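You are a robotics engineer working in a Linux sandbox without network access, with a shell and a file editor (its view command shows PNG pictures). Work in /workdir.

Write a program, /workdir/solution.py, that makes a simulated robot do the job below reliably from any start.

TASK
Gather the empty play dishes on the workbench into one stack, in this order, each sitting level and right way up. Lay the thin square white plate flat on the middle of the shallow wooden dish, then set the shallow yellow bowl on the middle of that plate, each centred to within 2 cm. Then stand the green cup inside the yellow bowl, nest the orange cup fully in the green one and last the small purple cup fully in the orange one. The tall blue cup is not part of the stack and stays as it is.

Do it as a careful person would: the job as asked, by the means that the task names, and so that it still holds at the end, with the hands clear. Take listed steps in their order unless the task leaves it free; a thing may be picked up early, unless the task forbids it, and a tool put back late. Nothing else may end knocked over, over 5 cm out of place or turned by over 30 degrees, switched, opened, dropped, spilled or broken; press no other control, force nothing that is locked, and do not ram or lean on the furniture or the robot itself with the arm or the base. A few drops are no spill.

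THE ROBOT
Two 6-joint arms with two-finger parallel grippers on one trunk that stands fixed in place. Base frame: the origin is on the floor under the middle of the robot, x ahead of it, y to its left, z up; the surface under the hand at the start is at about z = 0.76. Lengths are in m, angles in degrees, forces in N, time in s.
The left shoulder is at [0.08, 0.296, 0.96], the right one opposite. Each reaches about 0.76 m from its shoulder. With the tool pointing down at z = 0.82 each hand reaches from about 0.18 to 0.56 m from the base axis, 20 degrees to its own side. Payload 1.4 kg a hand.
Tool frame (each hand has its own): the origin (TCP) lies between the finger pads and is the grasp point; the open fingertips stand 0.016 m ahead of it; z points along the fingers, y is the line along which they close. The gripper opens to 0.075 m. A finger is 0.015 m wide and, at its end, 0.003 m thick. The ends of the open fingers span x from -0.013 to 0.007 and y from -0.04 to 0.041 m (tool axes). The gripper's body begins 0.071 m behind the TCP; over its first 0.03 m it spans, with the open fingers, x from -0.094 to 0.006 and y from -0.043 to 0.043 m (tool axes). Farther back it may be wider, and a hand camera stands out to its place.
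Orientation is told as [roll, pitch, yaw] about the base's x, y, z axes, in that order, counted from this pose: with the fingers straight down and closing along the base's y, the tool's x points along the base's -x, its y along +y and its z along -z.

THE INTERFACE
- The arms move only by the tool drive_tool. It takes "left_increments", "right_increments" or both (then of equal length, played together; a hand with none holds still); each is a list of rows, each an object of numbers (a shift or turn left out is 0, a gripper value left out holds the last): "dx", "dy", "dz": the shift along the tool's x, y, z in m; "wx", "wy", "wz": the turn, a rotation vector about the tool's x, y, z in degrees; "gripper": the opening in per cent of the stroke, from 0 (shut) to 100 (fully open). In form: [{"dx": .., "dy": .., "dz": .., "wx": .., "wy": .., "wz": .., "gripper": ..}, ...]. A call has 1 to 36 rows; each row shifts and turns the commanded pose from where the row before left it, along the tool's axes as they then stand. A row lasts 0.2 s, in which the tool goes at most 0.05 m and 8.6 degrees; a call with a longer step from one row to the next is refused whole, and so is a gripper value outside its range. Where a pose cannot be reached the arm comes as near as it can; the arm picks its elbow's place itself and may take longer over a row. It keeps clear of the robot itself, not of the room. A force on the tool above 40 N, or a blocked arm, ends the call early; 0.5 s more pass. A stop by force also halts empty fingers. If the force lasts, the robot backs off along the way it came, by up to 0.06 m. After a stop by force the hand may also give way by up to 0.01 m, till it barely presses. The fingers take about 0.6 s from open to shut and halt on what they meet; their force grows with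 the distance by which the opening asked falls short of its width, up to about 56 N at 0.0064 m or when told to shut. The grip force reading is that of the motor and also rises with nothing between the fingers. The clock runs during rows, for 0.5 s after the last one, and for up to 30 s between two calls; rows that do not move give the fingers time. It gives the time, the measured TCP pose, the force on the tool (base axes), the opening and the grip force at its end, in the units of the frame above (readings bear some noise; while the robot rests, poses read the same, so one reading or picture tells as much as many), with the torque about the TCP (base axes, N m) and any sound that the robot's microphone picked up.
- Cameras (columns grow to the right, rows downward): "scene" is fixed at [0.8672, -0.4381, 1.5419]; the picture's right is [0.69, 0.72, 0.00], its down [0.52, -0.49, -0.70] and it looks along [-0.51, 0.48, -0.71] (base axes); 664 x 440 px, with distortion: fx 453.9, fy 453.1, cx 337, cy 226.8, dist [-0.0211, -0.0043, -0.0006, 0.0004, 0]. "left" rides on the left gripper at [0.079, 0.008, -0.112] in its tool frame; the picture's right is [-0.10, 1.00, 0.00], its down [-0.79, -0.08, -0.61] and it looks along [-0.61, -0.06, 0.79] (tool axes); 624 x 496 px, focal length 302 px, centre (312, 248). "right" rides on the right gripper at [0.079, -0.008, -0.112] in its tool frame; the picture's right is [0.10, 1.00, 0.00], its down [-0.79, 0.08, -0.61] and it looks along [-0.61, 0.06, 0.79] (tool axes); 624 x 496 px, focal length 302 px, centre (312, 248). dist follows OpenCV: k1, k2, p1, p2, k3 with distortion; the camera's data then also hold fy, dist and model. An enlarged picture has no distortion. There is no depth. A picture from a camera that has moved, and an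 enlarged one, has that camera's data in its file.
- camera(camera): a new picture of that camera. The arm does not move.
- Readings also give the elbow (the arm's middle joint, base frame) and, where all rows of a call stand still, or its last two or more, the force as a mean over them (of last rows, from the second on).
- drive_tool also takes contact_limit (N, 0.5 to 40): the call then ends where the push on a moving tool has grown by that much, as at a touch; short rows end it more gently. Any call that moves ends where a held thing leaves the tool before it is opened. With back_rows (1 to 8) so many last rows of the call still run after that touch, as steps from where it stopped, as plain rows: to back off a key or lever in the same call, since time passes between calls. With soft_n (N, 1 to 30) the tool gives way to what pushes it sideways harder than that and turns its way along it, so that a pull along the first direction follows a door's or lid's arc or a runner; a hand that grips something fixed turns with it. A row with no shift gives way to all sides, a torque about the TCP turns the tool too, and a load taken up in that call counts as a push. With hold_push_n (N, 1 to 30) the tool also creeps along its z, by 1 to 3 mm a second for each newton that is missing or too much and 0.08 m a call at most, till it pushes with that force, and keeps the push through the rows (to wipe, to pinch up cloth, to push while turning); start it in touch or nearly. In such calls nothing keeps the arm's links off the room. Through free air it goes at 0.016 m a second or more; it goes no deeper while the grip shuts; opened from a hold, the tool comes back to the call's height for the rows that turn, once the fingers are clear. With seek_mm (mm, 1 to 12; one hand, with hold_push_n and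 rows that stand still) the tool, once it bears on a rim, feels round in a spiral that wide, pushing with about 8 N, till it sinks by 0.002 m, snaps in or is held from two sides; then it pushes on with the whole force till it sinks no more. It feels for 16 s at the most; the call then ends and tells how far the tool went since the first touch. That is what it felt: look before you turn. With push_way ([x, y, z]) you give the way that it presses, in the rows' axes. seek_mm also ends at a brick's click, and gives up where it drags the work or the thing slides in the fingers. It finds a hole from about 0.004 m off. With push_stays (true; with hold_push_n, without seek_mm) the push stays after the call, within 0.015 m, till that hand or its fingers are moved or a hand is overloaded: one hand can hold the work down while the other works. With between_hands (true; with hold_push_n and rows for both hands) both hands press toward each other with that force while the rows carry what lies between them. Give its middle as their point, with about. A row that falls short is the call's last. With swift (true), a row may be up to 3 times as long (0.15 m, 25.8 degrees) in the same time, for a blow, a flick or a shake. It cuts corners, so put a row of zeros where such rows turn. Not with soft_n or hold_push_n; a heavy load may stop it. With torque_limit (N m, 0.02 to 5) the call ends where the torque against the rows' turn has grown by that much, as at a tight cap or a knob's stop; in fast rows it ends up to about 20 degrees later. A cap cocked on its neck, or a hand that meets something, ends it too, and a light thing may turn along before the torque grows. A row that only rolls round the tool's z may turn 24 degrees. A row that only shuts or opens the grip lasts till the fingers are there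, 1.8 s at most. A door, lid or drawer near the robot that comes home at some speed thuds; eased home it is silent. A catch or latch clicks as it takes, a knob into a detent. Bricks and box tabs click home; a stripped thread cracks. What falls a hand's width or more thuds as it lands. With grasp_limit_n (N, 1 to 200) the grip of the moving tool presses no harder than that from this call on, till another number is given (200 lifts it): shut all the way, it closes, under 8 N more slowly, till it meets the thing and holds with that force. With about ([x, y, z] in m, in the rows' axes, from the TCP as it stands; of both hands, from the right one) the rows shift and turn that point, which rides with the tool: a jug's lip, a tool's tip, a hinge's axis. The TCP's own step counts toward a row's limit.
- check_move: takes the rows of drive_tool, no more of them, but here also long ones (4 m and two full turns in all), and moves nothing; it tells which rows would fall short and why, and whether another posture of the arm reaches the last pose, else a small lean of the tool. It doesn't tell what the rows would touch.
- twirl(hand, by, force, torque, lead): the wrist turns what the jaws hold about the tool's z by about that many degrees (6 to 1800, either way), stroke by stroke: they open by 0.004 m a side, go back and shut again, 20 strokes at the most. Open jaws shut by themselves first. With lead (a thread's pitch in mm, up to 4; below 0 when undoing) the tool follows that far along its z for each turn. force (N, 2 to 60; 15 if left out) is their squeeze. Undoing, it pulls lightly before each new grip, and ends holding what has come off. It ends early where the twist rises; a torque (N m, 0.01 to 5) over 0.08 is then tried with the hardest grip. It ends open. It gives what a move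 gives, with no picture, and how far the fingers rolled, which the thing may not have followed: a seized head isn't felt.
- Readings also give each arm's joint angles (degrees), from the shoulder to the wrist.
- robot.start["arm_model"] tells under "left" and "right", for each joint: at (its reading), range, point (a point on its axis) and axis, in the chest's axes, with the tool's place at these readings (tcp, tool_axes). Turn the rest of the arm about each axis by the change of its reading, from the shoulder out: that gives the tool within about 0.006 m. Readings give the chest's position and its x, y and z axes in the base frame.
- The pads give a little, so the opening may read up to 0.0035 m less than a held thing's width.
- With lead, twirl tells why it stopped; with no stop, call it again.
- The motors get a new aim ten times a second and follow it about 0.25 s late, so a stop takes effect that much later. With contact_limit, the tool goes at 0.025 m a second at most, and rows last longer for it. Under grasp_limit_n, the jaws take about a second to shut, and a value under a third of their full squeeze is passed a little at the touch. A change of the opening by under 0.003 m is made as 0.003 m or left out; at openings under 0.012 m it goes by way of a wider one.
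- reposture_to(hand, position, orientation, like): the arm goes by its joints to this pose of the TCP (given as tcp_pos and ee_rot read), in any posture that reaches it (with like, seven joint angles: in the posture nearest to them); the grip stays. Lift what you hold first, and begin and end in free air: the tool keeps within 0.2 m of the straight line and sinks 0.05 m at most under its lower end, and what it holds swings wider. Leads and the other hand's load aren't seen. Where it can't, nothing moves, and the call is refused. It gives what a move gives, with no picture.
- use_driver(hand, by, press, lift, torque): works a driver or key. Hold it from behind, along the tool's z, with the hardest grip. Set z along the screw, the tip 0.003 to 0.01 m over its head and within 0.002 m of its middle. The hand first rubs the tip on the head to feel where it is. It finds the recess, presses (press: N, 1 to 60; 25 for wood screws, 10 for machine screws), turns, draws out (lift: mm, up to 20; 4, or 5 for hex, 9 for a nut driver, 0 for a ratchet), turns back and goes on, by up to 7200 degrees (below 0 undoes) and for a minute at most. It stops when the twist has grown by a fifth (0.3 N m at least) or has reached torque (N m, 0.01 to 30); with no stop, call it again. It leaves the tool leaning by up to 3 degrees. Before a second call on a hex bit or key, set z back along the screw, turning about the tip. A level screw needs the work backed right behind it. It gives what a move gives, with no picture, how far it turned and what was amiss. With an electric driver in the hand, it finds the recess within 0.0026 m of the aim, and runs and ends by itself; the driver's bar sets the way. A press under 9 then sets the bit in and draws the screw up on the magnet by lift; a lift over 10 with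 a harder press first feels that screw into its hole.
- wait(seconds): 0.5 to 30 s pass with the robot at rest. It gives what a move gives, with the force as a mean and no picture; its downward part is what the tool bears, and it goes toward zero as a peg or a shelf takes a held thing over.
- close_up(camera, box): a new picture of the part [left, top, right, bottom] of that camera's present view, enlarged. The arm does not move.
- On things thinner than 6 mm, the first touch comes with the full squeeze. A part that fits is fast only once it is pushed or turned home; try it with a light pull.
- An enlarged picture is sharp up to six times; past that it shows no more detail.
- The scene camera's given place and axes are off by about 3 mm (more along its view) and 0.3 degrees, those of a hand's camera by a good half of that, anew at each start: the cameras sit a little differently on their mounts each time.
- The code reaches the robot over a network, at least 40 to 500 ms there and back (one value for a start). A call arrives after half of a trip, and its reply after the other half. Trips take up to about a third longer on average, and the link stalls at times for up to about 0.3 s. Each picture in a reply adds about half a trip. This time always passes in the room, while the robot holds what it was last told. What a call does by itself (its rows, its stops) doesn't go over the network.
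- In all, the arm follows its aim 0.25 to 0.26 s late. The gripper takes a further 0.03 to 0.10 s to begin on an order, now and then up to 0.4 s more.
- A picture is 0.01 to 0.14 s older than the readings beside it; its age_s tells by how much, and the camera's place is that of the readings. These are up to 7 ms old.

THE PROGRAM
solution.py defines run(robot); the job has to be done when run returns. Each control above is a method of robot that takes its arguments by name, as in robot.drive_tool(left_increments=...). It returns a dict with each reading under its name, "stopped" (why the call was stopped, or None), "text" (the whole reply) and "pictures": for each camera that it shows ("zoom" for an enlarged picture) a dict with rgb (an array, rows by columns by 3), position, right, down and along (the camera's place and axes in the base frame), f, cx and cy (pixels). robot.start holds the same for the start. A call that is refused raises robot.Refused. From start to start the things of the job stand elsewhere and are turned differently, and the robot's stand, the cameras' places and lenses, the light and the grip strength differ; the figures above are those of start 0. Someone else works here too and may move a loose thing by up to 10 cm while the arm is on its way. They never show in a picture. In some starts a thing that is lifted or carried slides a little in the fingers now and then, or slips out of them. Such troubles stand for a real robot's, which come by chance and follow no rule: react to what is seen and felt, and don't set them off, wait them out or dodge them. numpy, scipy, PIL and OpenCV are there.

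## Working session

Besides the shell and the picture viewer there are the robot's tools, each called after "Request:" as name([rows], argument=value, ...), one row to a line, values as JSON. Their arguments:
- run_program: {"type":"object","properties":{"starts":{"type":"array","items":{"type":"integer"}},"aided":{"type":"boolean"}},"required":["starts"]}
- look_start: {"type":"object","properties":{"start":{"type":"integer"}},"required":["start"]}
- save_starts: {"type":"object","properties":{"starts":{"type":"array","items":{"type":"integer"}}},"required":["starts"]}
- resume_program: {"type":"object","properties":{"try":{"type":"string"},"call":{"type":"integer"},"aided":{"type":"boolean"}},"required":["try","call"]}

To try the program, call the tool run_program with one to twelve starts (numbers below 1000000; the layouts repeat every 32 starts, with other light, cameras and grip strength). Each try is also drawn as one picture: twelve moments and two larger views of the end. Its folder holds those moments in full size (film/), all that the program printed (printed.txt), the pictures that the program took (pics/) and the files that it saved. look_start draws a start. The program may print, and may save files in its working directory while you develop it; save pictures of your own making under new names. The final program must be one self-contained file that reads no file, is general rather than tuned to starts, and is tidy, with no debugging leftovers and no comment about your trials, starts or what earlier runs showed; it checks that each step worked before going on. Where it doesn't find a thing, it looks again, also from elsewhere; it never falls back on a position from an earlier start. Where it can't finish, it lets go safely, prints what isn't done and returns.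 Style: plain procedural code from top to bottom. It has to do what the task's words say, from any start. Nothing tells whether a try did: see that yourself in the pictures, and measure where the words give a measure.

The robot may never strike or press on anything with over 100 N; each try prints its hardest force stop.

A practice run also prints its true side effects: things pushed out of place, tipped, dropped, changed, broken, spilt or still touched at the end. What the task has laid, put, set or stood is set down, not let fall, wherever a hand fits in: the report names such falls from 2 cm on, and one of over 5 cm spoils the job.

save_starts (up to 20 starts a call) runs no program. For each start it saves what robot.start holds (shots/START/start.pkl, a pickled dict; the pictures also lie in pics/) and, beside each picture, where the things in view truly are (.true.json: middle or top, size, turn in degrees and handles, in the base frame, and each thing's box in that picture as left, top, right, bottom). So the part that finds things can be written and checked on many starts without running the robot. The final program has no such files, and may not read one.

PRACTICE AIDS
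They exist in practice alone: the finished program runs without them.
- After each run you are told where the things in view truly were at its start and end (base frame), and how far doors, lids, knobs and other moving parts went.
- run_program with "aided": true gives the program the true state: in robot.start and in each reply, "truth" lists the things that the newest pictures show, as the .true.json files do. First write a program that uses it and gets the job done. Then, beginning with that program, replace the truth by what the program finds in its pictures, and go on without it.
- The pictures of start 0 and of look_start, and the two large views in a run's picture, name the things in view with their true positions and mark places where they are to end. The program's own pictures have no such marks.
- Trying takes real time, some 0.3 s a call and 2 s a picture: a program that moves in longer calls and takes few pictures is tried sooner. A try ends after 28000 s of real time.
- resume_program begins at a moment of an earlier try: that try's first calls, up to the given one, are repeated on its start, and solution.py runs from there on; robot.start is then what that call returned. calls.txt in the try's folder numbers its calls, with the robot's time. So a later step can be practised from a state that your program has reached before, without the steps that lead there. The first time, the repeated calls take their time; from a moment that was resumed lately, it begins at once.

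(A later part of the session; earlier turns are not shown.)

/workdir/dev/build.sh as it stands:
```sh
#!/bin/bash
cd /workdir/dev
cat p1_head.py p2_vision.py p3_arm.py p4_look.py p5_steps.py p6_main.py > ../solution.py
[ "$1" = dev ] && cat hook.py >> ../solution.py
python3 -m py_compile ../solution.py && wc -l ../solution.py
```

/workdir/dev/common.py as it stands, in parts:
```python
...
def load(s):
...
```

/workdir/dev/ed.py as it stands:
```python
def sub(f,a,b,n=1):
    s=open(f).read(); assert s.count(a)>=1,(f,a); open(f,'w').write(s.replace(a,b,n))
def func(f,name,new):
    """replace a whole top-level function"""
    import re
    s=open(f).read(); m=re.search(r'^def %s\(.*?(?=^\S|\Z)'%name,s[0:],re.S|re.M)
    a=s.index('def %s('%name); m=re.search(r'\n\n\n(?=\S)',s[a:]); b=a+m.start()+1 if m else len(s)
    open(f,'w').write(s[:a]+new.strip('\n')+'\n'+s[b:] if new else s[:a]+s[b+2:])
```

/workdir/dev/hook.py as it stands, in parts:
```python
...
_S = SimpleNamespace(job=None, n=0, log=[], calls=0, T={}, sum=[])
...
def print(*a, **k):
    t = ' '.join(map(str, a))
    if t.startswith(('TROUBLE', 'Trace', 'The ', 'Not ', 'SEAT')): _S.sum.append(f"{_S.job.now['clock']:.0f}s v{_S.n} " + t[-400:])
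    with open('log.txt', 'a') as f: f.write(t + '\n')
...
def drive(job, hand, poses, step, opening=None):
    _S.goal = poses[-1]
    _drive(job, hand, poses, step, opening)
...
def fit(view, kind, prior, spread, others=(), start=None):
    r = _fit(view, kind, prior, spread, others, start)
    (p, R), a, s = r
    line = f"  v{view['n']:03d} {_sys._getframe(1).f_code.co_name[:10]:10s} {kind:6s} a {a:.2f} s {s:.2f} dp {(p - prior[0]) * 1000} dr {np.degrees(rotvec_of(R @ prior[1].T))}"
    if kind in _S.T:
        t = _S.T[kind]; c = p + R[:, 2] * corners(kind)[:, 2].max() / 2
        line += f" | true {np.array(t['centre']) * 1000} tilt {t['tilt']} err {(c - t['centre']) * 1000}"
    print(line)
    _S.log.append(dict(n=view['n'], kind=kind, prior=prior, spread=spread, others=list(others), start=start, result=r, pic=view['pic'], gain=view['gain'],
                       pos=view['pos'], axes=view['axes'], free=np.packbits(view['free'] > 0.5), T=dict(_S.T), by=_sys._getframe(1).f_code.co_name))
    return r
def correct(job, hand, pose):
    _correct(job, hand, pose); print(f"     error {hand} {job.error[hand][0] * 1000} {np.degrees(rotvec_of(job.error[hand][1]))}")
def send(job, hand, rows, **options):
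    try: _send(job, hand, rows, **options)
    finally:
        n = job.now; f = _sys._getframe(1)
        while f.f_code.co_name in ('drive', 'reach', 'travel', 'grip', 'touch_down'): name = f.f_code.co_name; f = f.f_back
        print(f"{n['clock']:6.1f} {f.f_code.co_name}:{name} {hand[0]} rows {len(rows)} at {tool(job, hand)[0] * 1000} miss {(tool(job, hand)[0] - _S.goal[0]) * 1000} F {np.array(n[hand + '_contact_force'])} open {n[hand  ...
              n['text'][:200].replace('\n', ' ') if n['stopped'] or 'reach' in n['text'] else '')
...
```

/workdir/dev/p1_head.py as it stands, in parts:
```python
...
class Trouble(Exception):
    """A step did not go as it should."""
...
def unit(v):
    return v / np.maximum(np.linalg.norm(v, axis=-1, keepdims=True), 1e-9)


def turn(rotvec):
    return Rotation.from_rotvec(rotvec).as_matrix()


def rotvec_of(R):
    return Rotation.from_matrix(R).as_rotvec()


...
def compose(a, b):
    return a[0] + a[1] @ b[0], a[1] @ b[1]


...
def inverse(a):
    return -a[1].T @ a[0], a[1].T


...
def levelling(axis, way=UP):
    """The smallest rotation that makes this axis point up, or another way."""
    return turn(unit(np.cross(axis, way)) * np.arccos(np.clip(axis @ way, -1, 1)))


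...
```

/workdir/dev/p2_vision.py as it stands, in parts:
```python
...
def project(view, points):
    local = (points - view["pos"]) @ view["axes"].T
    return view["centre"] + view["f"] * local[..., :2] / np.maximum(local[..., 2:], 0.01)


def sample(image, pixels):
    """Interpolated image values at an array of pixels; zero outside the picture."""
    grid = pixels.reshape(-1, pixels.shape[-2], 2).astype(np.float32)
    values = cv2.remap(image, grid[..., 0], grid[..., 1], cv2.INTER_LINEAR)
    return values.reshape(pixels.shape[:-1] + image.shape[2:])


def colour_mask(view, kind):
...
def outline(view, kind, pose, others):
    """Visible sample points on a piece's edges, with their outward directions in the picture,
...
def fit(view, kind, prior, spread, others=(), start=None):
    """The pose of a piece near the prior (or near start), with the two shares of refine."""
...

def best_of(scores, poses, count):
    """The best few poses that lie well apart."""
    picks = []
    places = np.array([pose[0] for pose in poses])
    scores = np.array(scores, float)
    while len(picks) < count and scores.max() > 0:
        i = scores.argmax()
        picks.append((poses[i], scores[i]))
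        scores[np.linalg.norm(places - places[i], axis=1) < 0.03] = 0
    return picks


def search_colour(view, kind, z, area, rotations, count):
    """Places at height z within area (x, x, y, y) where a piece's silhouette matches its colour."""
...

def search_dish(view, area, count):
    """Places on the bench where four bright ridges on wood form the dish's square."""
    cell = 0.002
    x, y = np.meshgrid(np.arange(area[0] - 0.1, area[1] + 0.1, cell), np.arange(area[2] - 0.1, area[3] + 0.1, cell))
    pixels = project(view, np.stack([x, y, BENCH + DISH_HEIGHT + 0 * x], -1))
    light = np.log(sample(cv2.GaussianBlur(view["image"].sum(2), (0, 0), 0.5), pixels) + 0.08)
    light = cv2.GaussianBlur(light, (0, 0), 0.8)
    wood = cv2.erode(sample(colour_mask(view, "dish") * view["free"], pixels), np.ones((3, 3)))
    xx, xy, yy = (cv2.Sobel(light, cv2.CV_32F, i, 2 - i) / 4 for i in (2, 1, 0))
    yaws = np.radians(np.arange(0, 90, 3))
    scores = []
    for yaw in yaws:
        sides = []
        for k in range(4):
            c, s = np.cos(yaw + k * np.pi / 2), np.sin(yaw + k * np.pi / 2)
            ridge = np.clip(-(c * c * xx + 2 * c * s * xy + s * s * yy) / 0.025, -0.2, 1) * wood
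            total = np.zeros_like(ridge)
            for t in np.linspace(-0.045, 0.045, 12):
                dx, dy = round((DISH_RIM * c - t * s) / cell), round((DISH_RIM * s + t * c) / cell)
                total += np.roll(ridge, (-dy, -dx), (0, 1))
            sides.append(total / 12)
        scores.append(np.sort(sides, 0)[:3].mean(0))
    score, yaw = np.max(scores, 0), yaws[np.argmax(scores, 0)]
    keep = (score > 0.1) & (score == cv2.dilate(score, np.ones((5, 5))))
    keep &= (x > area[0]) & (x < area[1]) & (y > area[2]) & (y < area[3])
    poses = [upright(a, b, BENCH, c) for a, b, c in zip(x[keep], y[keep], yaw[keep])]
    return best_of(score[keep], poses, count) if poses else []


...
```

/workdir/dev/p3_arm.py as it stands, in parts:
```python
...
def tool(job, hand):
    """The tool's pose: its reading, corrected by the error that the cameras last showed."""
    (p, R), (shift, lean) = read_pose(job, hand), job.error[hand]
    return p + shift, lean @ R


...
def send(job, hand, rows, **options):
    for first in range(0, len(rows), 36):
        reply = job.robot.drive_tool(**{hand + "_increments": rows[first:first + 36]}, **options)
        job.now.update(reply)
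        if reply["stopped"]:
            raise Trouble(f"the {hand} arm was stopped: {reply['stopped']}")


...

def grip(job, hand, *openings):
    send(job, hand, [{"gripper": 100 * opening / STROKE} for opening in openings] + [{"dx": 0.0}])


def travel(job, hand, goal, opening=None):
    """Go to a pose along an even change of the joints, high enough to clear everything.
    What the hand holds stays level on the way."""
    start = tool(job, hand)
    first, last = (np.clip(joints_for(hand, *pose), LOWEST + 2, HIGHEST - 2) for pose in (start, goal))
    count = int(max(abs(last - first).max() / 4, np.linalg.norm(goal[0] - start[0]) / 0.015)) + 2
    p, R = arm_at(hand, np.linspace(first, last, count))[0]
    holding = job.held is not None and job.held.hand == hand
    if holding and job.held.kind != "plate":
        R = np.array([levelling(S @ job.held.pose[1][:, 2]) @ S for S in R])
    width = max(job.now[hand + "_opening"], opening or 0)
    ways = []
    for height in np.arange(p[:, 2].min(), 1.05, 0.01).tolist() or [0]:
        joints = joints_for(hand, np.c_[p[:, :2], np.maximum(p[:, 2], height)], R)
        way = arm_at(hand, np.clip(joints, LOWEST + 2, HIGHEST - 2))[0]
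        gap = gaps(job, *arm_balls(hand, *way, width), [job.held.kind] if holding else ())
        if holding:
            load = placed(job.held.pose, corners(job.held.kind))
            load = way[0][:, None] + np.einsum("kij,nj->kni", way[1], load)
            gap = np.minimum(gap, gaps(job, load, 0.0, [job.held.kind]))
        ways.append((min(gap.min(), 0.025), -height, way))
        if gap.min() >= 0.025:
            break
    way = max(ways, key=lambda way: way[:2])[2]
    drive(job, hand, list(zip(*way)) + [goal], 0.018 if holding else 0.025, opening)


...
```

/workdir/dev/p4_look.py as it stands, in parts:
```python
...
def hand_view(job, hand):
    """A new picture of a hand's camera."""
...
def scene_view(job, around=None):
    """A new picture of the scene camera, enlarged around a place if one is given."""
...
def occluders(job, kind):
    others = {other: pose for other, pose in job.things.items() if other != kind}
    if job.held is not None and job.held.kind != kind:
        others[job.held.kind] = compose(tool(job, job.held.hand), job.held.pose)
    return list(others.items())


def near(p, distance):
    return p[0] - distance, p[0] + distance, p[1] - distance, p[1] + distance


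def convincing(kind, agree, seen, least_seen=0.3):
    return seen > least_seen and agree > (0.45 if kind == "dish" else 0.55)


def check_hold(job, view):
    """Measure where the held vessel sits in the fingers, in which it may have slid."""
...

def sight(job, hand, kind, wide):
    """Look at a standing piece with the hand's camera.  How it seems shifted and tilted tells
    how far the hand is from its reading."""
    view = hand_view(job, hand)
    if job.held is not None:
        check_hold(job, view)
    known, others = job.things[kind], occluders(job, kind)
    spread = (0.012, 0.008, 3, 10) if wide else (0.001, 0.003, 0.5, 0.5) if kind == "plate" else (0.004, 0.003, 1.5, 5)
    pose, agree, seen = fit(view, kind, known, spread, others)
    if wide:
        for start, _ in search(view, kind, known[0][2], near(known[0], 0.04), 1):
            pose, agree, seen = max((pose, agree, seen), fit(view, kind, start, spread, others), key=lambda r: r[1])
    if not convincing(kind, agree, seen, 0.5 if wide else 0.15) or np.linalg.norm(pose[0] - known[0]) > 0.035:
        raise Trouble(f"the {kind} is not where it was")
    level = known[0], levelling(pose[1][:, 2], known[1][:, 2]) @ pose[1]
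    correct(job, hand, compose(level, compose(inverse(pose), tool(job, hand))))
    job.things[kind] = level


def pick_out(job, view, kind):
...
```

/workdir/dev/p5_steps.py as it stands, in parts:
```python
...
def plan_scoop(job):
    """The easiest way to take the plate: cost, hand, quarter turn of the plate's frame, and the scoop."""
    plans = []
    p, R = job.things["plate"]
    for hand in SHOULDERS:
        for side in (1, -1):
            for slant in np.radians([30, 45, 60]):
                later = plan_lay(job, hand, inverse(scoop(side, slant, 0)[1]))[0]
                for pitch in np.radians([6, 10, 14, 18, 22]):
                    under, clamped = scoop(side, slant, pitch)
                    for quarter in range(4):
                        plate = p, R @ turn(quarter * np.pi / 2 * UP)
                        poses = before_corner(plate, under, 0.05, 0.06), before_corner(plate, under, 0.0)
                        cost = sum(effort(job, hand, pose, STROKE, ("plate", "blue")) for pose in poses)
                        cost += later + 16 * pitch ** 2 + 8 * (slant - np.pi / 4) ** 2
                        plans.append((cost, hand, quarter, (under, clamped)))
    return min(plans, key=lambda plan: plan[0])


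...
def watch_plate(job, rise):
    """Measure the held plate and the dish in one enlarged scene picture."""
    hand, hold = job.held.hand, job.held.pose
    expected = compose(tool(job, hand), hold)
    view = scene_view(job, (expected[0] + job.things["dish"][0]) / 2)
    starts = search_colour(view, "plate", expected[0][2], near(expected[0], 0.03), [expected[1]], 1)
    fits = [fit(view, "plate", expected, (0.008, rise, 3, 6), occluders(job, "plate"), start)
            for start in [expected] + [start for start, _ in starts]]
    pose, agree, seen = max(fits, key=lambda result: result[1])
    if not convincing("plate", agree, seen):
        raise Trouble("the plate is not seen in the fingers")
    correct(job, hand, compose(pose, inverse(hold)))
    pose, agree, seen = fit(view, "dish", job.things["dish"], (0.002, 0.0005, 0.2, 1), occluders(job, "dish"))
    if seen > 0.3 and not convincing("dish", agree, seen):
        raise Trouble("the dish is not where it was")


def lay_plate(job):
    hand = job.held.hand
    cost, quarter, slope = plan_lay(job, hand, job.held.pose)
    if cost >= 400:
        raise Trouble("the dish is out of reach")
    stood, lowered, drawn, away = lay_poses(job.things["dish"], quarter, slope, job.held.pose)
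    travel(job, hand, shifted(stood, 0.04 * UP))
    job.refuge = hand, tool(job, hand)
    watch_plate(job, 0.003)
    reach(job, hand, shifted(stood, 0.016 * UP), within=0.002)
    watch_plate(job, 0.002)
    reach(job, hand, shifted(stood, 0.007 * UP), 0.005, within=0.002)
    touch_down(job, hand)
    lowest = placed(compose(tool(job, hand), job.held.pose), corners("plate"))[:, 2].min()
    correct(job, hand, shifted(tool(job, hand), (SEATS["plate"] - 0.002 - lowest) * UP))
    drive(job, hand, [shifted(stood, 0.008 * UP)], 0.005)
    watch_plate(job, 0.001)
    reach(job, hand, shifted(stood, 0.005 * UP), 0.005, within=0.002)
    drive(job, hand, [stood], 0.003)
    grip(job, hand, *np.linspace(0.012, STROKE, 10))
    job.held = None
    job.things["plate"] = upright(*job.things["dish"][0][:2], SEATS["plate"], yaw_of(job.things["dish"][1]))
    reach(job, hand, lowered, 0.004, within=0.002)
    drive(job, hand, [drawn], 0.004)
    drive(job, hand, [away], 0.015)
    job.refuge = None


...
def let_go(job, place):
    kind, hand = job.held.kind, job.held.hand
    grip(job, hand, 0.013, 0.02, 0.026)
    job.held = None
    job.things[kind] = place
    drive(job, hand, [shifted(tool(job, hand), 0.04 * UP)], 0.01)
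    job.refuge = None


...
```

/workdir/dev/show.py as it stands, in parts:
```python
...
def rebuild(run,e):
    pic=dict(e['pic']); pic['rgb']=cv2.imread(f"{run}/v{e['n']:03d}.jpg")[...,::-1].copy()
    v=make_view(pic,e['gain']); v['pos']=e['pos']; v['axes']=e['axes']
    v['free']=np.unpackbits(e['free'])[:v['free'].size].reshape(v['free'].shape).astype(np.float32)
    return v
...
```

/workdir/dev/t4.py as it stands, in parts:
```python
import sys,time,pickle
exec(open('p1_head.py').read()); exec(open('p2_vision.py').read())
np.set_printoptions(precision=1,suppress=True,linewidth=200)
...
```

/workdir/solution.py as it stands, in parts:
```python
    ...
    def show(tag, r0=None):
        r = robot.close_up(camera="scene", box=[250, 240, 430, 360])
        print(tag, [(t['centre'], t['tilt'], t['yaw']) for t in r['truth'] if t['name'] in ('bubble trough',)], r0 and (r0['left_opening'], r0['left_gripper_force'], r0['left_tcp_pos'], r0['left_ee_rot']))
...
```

View /tmp/a.png

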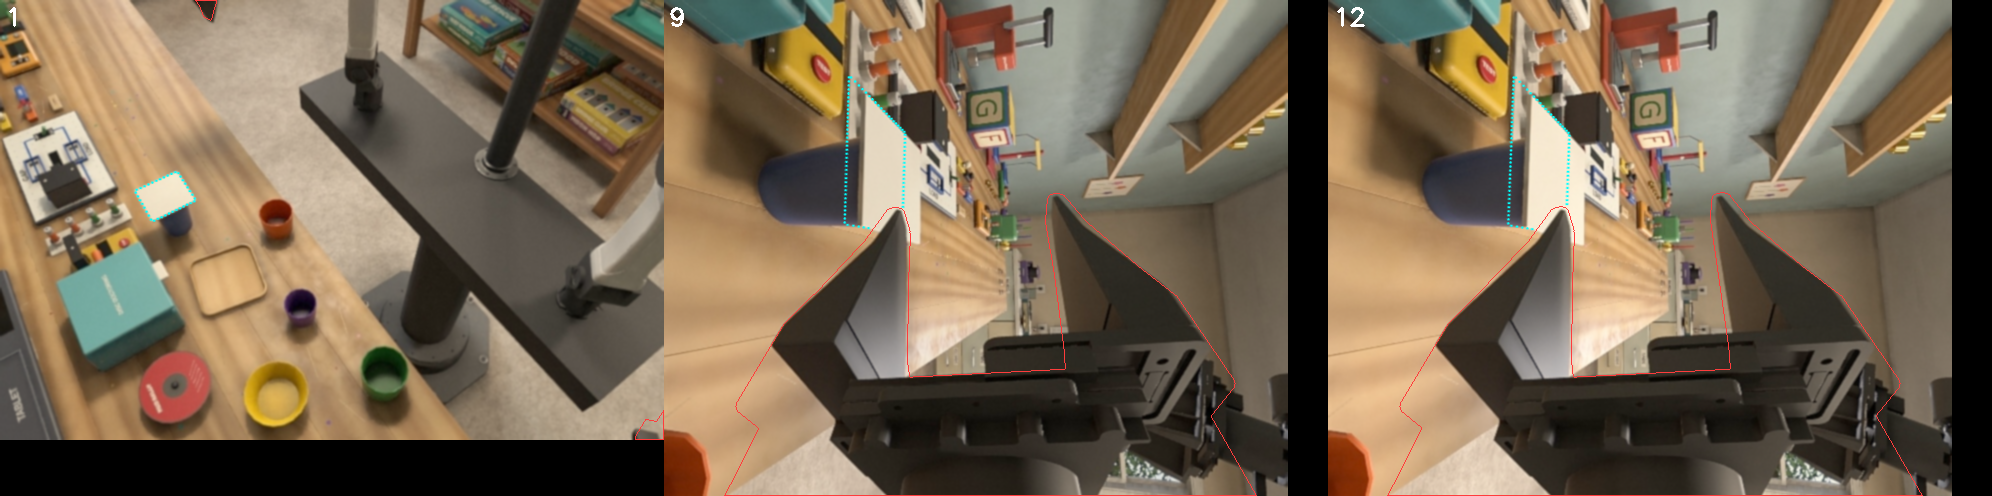

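```bash
cd /workdir/dev; python3 - <<'EOF'
from ed import *
sub('p2_vision.py','''def search_dish(view''','''def search_across(view, group, others, reach, count):
    """Poses for the first of a group of pieces, (kind, pose), when the whole group is shifted across
    the line of sight so that the outlines lie on the pieces' colours."""
    p, R = group[0][1]
    ray = unit(p - view["pos"])
    a, b = np.meshgrid(*[np.arange(-reach, reach, 0.002)] * 2)
    across = unit(np.cross(ray, view["axes"][1]))
    shifts = a.reshape(-1, 1) * across + b.reshape(-1, 1) * np.cross(ray, across)
    margin = 0.003 * view["f"] / np.linalg.norm(p - view["pos"])
    scores = np.zeros(len(shifts))
    for kind, pose in group:
        points, normals, widths, _, _ = outline(view, kind, pose, [other for other in others if other[0] != kind])
        if (widths == 0).any():
            mask = cv2.blur(colour_mask(view, kind), (3, 3))
            pixels = project(view, shifts[:, None] + points[widths == 0])
            step = margin * normals[widths == 0]
            contrast = (sample(mask, pixels - step) - sample(mask, pixels + step)) * sample(view["free"], pixels)
            scores += contrast.sum(1) / (len(points) + 30)
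    return [pose for pose, _ in best_of(scores, [(p + shift, R) for shift in shifts], count, 0.008)]


def search_dish(view''')
sub('p2_vision.py','def best_of(scores, poses, count):','def best_of(scores, poses, count, apart=0.03):')
sub('p2_vision.py','axis=1) < 0.03] = 0','axis=1) < apart] = 0')
sub('p2_vision.py','''def best_of(''','''def best_fit(view, kind, prior, spread, others, starts):
    return max((fit(view, kind, prior, spread, others, start) for start in [prior] + starts), key=lambda r: r[1])


def best_of(''')
func('p4_look.py','sight','''
def sight(job, hand, kind, wide):
    """Look at a standing piece with the hand's camera.  How it seems shifted and tilted tells
    how far the hand is from its reading."""
    view = hand_view(job, hand)
    if job.held is not None:
        check_hold(job, view)
    known, others = job.things[kind], occluders(job, kind)
    spread = (0.012, 0.012, 3, 5) if wide else (0.001, 0.003, 0.5, 0.5) if kind == "plate" else (0.004, 0.003, 1.5, 5)
    group = [(kind, known)] + [(other, pose) for other, pose in job.things.items()
                               if other not in (kind, "dish") and np.linalg.norm((pose[0] - known[0])[:2]) < 0.03]
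    starts = search_across(view, group, others, 0.04, 2) if wide else []
    pose, agree, seen = best_fit(view, kind, known, spread, others, starts)
    if not convincing(kind, agree, seen, 0.3 if wide else 0.15) or np.linalg.norm(pose[0] - known[0]) > 0.04:
        raise Trouble(f"the {kind} is not where it was")
    if kind in ROUND:
        job.things[kind] = known = known[0], levelling(pose[1][:, 2], known[1][:, 2]) @ pose[1]
    correct(job, hand, compose(known, compose(inverse(pose), tool(job, hand))))
''')
sub('p5_steps.py','''    starts = search_colour(view, "plate", expected[0][2], near(expected[0], 0.03), [expected[1]], 1)
    fits = [fit(view, "plate", expected, (0.008, rise, 3, 6), occluders(job, "plate"), start)
            for start in [expected] + [start for start, _ in starts]]
    pose, agree, seen = max(fits, key=lambda result: result[1])
''','''    others = occluders(job, "plate")
    starts = search_across(view, [("plate", expected)], others, 0.035, 1)
    pose, agree, seen = best_fit(view, "plate", expected, (0.008, rise, 3, 6), others, starts)
''')
func('p3_arm.py','grip','''
def grip(job, hand, *openings):
    rows = [{"gripper": 100 * opening / STROKE} for opening in openings]
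    send(job, hand, rows + [{"dx": 0.0}], grasp_limit_n=200)


def release(job, *openings):
    """Ease the squeeze, so that the load doesn't spring away, and open the fingers."""
    hand = job.held.hand
    for force in (12, 2):
        send(job, hand, [{"gripper": 0.0}, {"dx": 0.0}], grasp_limit_n=force)
    grip(job, hand, *openings)
    job.held = None
''')
sub('p5_steps.py','''    grip(job, hand, *np.linspace(0.012, STROKE, 10))
    job.held = None
''','''    DBG(job)
    release(job, *np.linspace(0.008, STROKE, 12))
    DBG(job)
''')
sub('p5_steps.py','''    drive(job, hand, [drawn], 0.004)
''','''    DBG(job)
    drive(job, hand, [drawn], 0.004)
    DBG(job)
''')
sub('p5_steps.py','''    grip(job, hand, 0.013, 0.02, 0.026)
    job.held = None
''','''    release(job, 0.008, 0.013, 0.02, 0.026)
''')
sub('p3_arm.py','''        reply = job.robot.drive_tool(**{hand + "_increments": rows[first:first + 36]}, **options)
''','''        try:
            reply = job.robot.drive_tool(**{hand + "_increments": rows[first:first + 36]}, **options)
        except job.robot.Refused as refusal:
            raise Trouble(f"a move of the {hand} arm was refused: {refusal}") from refusal
''')
sub('hook.py',"('drive', 'reach', 'travel', 'grip', 'touch_down')","('drive', 'reach', 'travel', 'grip', 'touch_down', 'release')")
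sub('hook.py',"by=_sys._getframe(1).f_code.co_name","by=by")
sub('hook.py',"""    (p, R), a, s = r
""","""    (p, R), a, s = r
    f = _sys._getframe(1)
    while f.f_code.co_name in ('<genexpr>', '<listcomp>', 'best_fit'): f = f.f_back
    by = f.f_code.co_name
""")
sub('hook.py',"{_sys._getframe(1).f_code.co_name[:10]:10s}","{by[:10]:10s}")
open('hook.py','a').write('''def DBG(job):
    scene_view(job, job.things['dish'][0] + 0.02 * UP); t = _S.T['plate']
    print('SEAT dbg', (np.array(t['centre']) - _S.T['dish']['centre']) * 1000, t['tilt'], t['yaw'])
''')
EOF
cat > t14.py <<'EOF'
exec(open('/workdir/dev/show.py').read().split("if __name__")[0])
np.set_printoptions(precision=1, suppress=True, linewidth=200)
import time
for run in sorted(glob.glob('/workdir/runs/0[01]*')):
    try: log=pickle.load(open(run+'/fits.pkl','rb'))
    except Exception: continue
    done=set()
    for e in log:
        if e['by']!='sight' or e['spread'][0]<0.01 or e['n'] in done or '007' in run or '008' in run or '009_start0' in run: continue
        done.add(e['n']); v=rebuild(run,e); k=e['kind']; known=e['prior']
        group=[(k,known)]+[(o,p) for o,p in e['others'] if o!='dish' and np.linalg.norm((p[0]-known[0])[:2])<0.03]
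        t=time.time(); st=search_across(v,group,e['others'],0.04,2); t=time.time()-t
        out=[]
        for s in [known]+st:
            (p,R),a,sn=fit(v,k,known,(0.012,0.012,3,5),e['others'],s); out.append(f"a {a:.2f} {(p-known[0])*1000}")
        print(run[-10:],e['n'],k,len(group),'%.2fs'%t,'%.2f'%sn,*out,np.degrees(rotvec_of(R@known[1].T)),sep=' | ')
EOF
python3 t14.py
```

```text
005_start0 | 8 | plate | 2 | 0.03s | 0.92 | a 0.84 [1.3 1.5 1.2] | a 0.84 [1.3 1.5 1.2] | a 0.84 [1.4 1.5 1.2] | [ 0.6 -0.   1.3]
009_start1 | 9 | plate | 2 | 0.03s | 0.86 | a 0.91 [5.9 5.9 2.8] | a 0.91 [5.9 5.8 2.8] | a 0.91 [5.9 5.9 2.8] | [ 1.7 -1.5  1.1]
010_start1 | 9 | plate | 2 | 0.03s | 0.86 | a 0.88 [7.6 3.2 1.7] | a 0.88 [7.6 3.2 1.7] | a 0.88 [7.6 3.2 1.7] | [ 1.5 -1.7  1.2]
010_start1 | 18 | bowl | 1 | 0.01s | 0.93 | a 0.94 [ 2.1  1.1 -6.7] | a 0.94 [ 2.1  1.1 -6.7] | a 0.94 [ 2.2  1.  -6.8] | [-1.4  0.8  3.1]
010_start1 | 23 | bowl | 1 | 0.02s | 0.93 | a 0.92 [ 1.  -1.   0.1] | a 0.92 [ 1.  -1.   0.1] | a 0.92 [ 1.  -1.   0.1] | [-0.5 -0.9 16.2]
010_start1 | 27 | plate | 1 | 0.01s | 0.58 | a 0.83 [-3.   1.8  0.2] | a 0.82 [-3.   1.8  0.2] | a 0.82 [-3.   1.8  0.2] | [1.  1.1 0. ]
010_start1 | 33 | green | 1 | 0.01s | 1.00 | a 0.90 [-5.6 -7.1 -0.4] | a 0.90 [-5.6 -7.1 -0.4] | a 0.57 [-6.3 -4.3  1.6] | [ 4.1  1.5 -0.6]
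010_start1 | 37 | bowl | 2 | 0.02s | 0.52 | a 0.91 [-1.2 -2.3 -2.3] | a 0.91 [-1.2 -2.3 -2.4] | a 0.90 [ 1.  -5.  -4.2] | [ 0.9 -1.1 -0. ]
010_start1 | 43 | orange | 1 | 0.02s | 1.00 | a 0.83 [-1.7  0.6 -9.3] | a 0.83 [-1.7  0.6 -9.3] | a 0.83 [-1.7  0.6 -9.3] | [ 1.2  2.4 15.5]
010_start1 | 47 | green | 3 | 0.03s | 0.48 | a 0.78 [ 3.9 -3.3  1.8] | a 0.78 [ 3.9 -3.3  1.8] | a 0.78 [ 3.5 -3.9  2.2] | [-0.7 -1.9  0.5]
010_start1 | 50 | green | 3 | 0.03s | 0.51 | a 0.74 [ 2.7 -5.8  3.1] | a 0.56 [-2.7 -8.8  5.4] | a 0.73 [ 3.  -5.2  2.6] | [-1.1 -1.7  2.3]
010_start1 | 56 | purple | 1 | 0.01s | 1.00 | a 0.91 [-4.7  3.   2.4] | a 0.90 [-4.7  3.   2.4] | a 0.90 [-4.7  3.   2.4] | [1.6 0.5 0.6]
010_start1 | 60 | orange | 4 | 0.04s | 0.60 | a 0.96 [-0.3  1.5  1.1] | a 0.96 [-0.3  1.5  1.1] | a 0.97 [-0.2  1.5  1.1] | [-0.7 -0.8 20.2]
010_start2 | 9 | plate | 2 | 0.03s | 0.82 | a 0.73 [-6.3  6.   4.2] | a 0.73 [-6.3  6.   4.2] | a 0.73 [-6.3  6.   4.2] | [-0.3 -3.  -3.7]
010_start3 | 9 | plate | 2 | 0.03s | 1.00 | a 0.46 [-9.5  2.1 14.6] | a 0.47 [-15.2 -12.5  22.7] | a 0.50 [29.1  5.  14.7] | [4.3 0.4 0.8]
010_start3 | 12 | plate | 2 | 0.03s | 1.00 | a 0.47 [-9.6  3.5 14.4] | a 0.48 [20.4 14.  18.3] | a 0.50 [23.5 10.8 16.8] | [4.7 0.2 1.5]
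010_start3 | 15 | plate | 2 | 0.03s | 1.00 | a 0.42 [-9.   2.8 13.5] | a 0.49 [30.   4.7 13.2] | a 0.47 [24.3  9.8 15.7] | [ 4.4 -0.1  1.9]
010_start3 | 18 | plate | 2 | 0.03s | 0.92 | a 0.43 [-8.7  4.8 13. ] | a 0.44 [26.6  7.5 13. ] | a 0.83 [-13.4  -9.8  21.2] | [-5.3  0.4  0.2]
010_start4 | 9 | plate | 2 | 0.03s | 0.87 | a 0.73 [-1.3  1.6  3. ] | a 0.73 [-1.3  1.6  3. ] | a 0.64 [ 0.3 -5.1  0.8] | [-4.2  0.3 -0.7]
010_start4 | 18 | bowl | 1 | 0.02s | 1.00 | a 0.79 [  1.4  -2.4 -10. ] | a 0.78 [  1.4  -2.5 -10. ] | a 0.79 [  1.4  -2.4 -10. ] | [ 3.2 -1.8  9.2]
010_start4 | 22 | plate | 1 | 0.01s | 0.75 | a 0.99 [1.1 0.5 4.1] | a 0.99 [1.1 0.5 4.1] | a 0.99 [1.1 0.5 4.1] | [-1.1 -0.   3.1]
010_start4 | 28 | green | 1 | 0.02s | 1.00 | a 0.84 [6.5 1.9 1.8] | a 0.84 [6.5 1.9 1.8] | a 0.49 [5.1 1.9 4.9] | [-1.9  3.6 15. ]
010_start4 | 32 | bowl | 2 | 0.03s | 0.91 | a 0.89 [-4.3 -6.1  2.5] | a 0.88 [-4.2 -6.4  2.4] | a 0.88 [-4.2 -6.4  2.4] | [-1.1  1.9  1.7]
010_start4 | 38 | orange | 1 | 0.01s | 0.97 | a 0.87 [  2.7 -14.4 -10. ] | a 0.88 [  2.2 -14.1  -9.5] | a 0.88 [  2.2 -14.1  -9.5] | [-0.9  3.5  7.1]
010_start4 | 42 | green | 3 | 0.03s | 0.63 | a 0.80 [-7.   4.1  2.7] | a 0.82 [-6.8  4.1  2.7] | a 0.81 [-7.   4.   2.7] | [-0.5  1.7 -1.4]
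010_start4 | 48 | purple | 1 | 0.01s | 0.98 | a 0.99 [ 13.3 -10.    4.9] | a 0.99 [ 13.3 -10.    4.9] | a 0.99 [ 13.3 -10.    4.9] | [-0.7 -5.1 -3.2]
010_start4 | 53 | purple | 1 | 0.01s | 0.97 | a 0.90 [-13.4   9.9   3.4] | a 0.90 [-13.4   9.9   3.4] | a 0.89 [-13.4   9.9   3.4] | [ 1.7  1.3 17.8]
010_start4 | 57 | orange | 4 | 0.05s | 0.56 | a 0.98 [ 0.2  1.4 -4.1] | a 0.98 [ 0.2  1.4 -4.1] | a 0.98 [ 0.2  1.4 -4.1] | [ 0.9  0.4 -0.3]
```

```bash
cd /workdir/dev; python3 - <<'EOF'
from ed import *
func('p2_vision.py','search_across','''
def search_across(view, group, others, reach, count):
    """Poses for the first of a group of pieces, (kind, pose), that shift the group's outlines onto
    their colours: as if the pieces had been shifted, and as if the camera had been turned."""
    p, R = group[0][1]
    distance = np.linalg.norm(p - view["pos"])
    ray = (p - view["pos"]) / distance
    across = unit(np.cross(ray, view["axes"][1]))
    a, b = np.meshgrid(*[np.arange(-reach, reach, 0.002)] * 2)
    shifts = a.reshape(-1, 1) * across + b.reshape(-1, 1) * np.cross(ray, across)
    turns = turn(np.cross(ray, shifts) / distance)
    scores = np.zeros(len(shifts))
    for kind, pose in group:
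        points, normals, widths, _, _ = outline(view, kind, pose, [other for other in others if other[0] != kind])
        if (widths == 0).any():
            mask = cv2.blur(colour_mask(view, kind), (3, 3))
            pixels = project(view, view["pos"] + np.einsum("kij,nj->kni", turns, points[widths == 0] - view["pos"]))
            step = 0.003 * view["f"] / distance * normals[widths == 0]
            contrast = (sample(mask, pixels - step) - sample(mask, pixels + step)) * sample(view["free"], pixels)
            scores += contrast.sum(1) / (len(points) + 30)
    picks = best_of(scores, list(zip(p + shifts, turns @ R)), count, 0.008)
    return [pose for pose, _ in picks] + [(pose[0], R) for pose, _ in picks[:1]]
''')
s=open('p5_steps.py').read().replace('0.05, 0.06)','0.05, 0.09)'); open('p5_steps.py','w').write(s)
EOF
python3 t14.py | grep plate | cut -c1-190
```

```text
005_start0 | 8 | plate | 2 | 0.06s | 0.92 | a 0.84 [1.3 1.5 1.2] | a 0.84 [1.4 1.5 1.2] | a 0.84 [1.3 1.5 1.2] | a 0.84 [1.3 1.5 1.2] | [ 0.6 -0.   1.3]
009_start1 | 9 | plate | 2 | 0.05s | 0.86 | a 0.91 [5.9 5.9 2.8] | a 0.91 [5.9 5.9 2.8] | a 0.91 [5.9 5.8 2.7] | a 0.91 [5.9 5.9 2.8] | [ 1.7 -1.5  1.1]
010_start1 | 9 | plate | 2 | 0.05s | 0.86 | a 0.88 [7.6 3.2 1.7] | a 0.88 [7.6 3.2 1.7] | a 0.88 [7.6 3.2 1.7] | a 0.88 [7.6 3.2 1.7] | [ 1.5 -1.7  1.2]
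010_start1 | 27 | plate | 1 | 0.02s | 0.58 | a 0.83 [-3.   1.8  0.2] | a 0.82 [-3.   1.8  0.2] | a 0.52 [38.7  9.  15.3] | a 0.82 [-3.   1.8  0.2] | [1.  1.1 0. ]
010_start2 | 9 | plate | 2 | 0.05s | 0.82 | a 0.73 [-6.3  6.   4.2] | a 0.73 [-6.3  6.   4.2] | a 0.47 [-25.8 -12.6  10.9] | a 0.73 [-6.3  6.   4.2] | [-0.3 -3.  -3.7]
010_start3 | 9 | plate | 2 | 0.05s | 0.89 | a 0.46 [-9.5  2.1 14.6] | a 0.78 [-13.8  -6.8  21.7] | a 0.47 [20.6 15.6 24.5] | a 0.78 [-13.8  -6.8  21.7] | [-6.6  1.  -0.7]
010_start3 | 12 | plate | 2 | 0.04s | 0.89 | a 0.47 [-9.6  3.5 14.4] | a 0.81 [-13.7  -6.4  21.5] | a 0.40 [26.3 10.3 14.5] | a 0.86 [-13.4 -10.3  21.3] | [-5.1  0.6  0.2]
010_start3 | 15 | plate | 2 | 0.05s | 1.00 | a 0.42 [-9.   2.8 13.5] | a 0.42 [31.4  6.6 12.4] | a 0.79 [-14.1  -5.5  21.9] | a 0.51 [33.5  1.3 11.7] | [ 2.9  1.4 -0.9]
010_start3 | 18 | plate | 2 | 0.04s | 1.00 | a 0.43 [-8.7  4.8 13. ] | a 0.40 [25.7 10.7 12.9] | a 0.74 [-13.8  -5.5  21.5] | a 0.47 [32.4  2.3 10.4] | [ 3.   1.6 -1.1]
010_start4 | 9 | plate | 2 | 0.04s | 0.88 | a 0.73 [-1.3  1.6  3. ] | a 0.73 [-1.3  1.6  3. ] | a 0.73 [-1.3  1.6  3. ] | a 0.73 [-1.3  1.6  3. ] | [-3.7  2.2  0.3]
010_start4 | 22 | plate | 1 | 0.02s | 0.75 | a 0.99 [1.1 0.5 4.1] | a 0.99 [1.1 0.5 4.1] | a 0.99 [1.1 0.5 4.1] | a 0.99 [1.1 0.5 4.1] | [-1.1 -0.   3.1]
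```

```bash
cd /workdir/dev; python3 - <<'EOF'
from ed import *
sub('p3_arm.py','''    ways = []
''','''    clearance = 0.025 if holding else 0.045
    ways = []
''')
sub('p3_arm.py','''        ways.append((min(gap.min(), 0.025), -height, way))
        if gap.min() >= 0.025:''','''        ways.append((min(gap.min(), clearance), -height, way))
        if gap.min() >= clearance:''')
sub('p4_look.py','search_across(view, group, others, 0.04, 2)','search_across(view, group, others, 0.04, 3)')
EOF
./build.sh dev
```

```text
1215 ../solution.py
```

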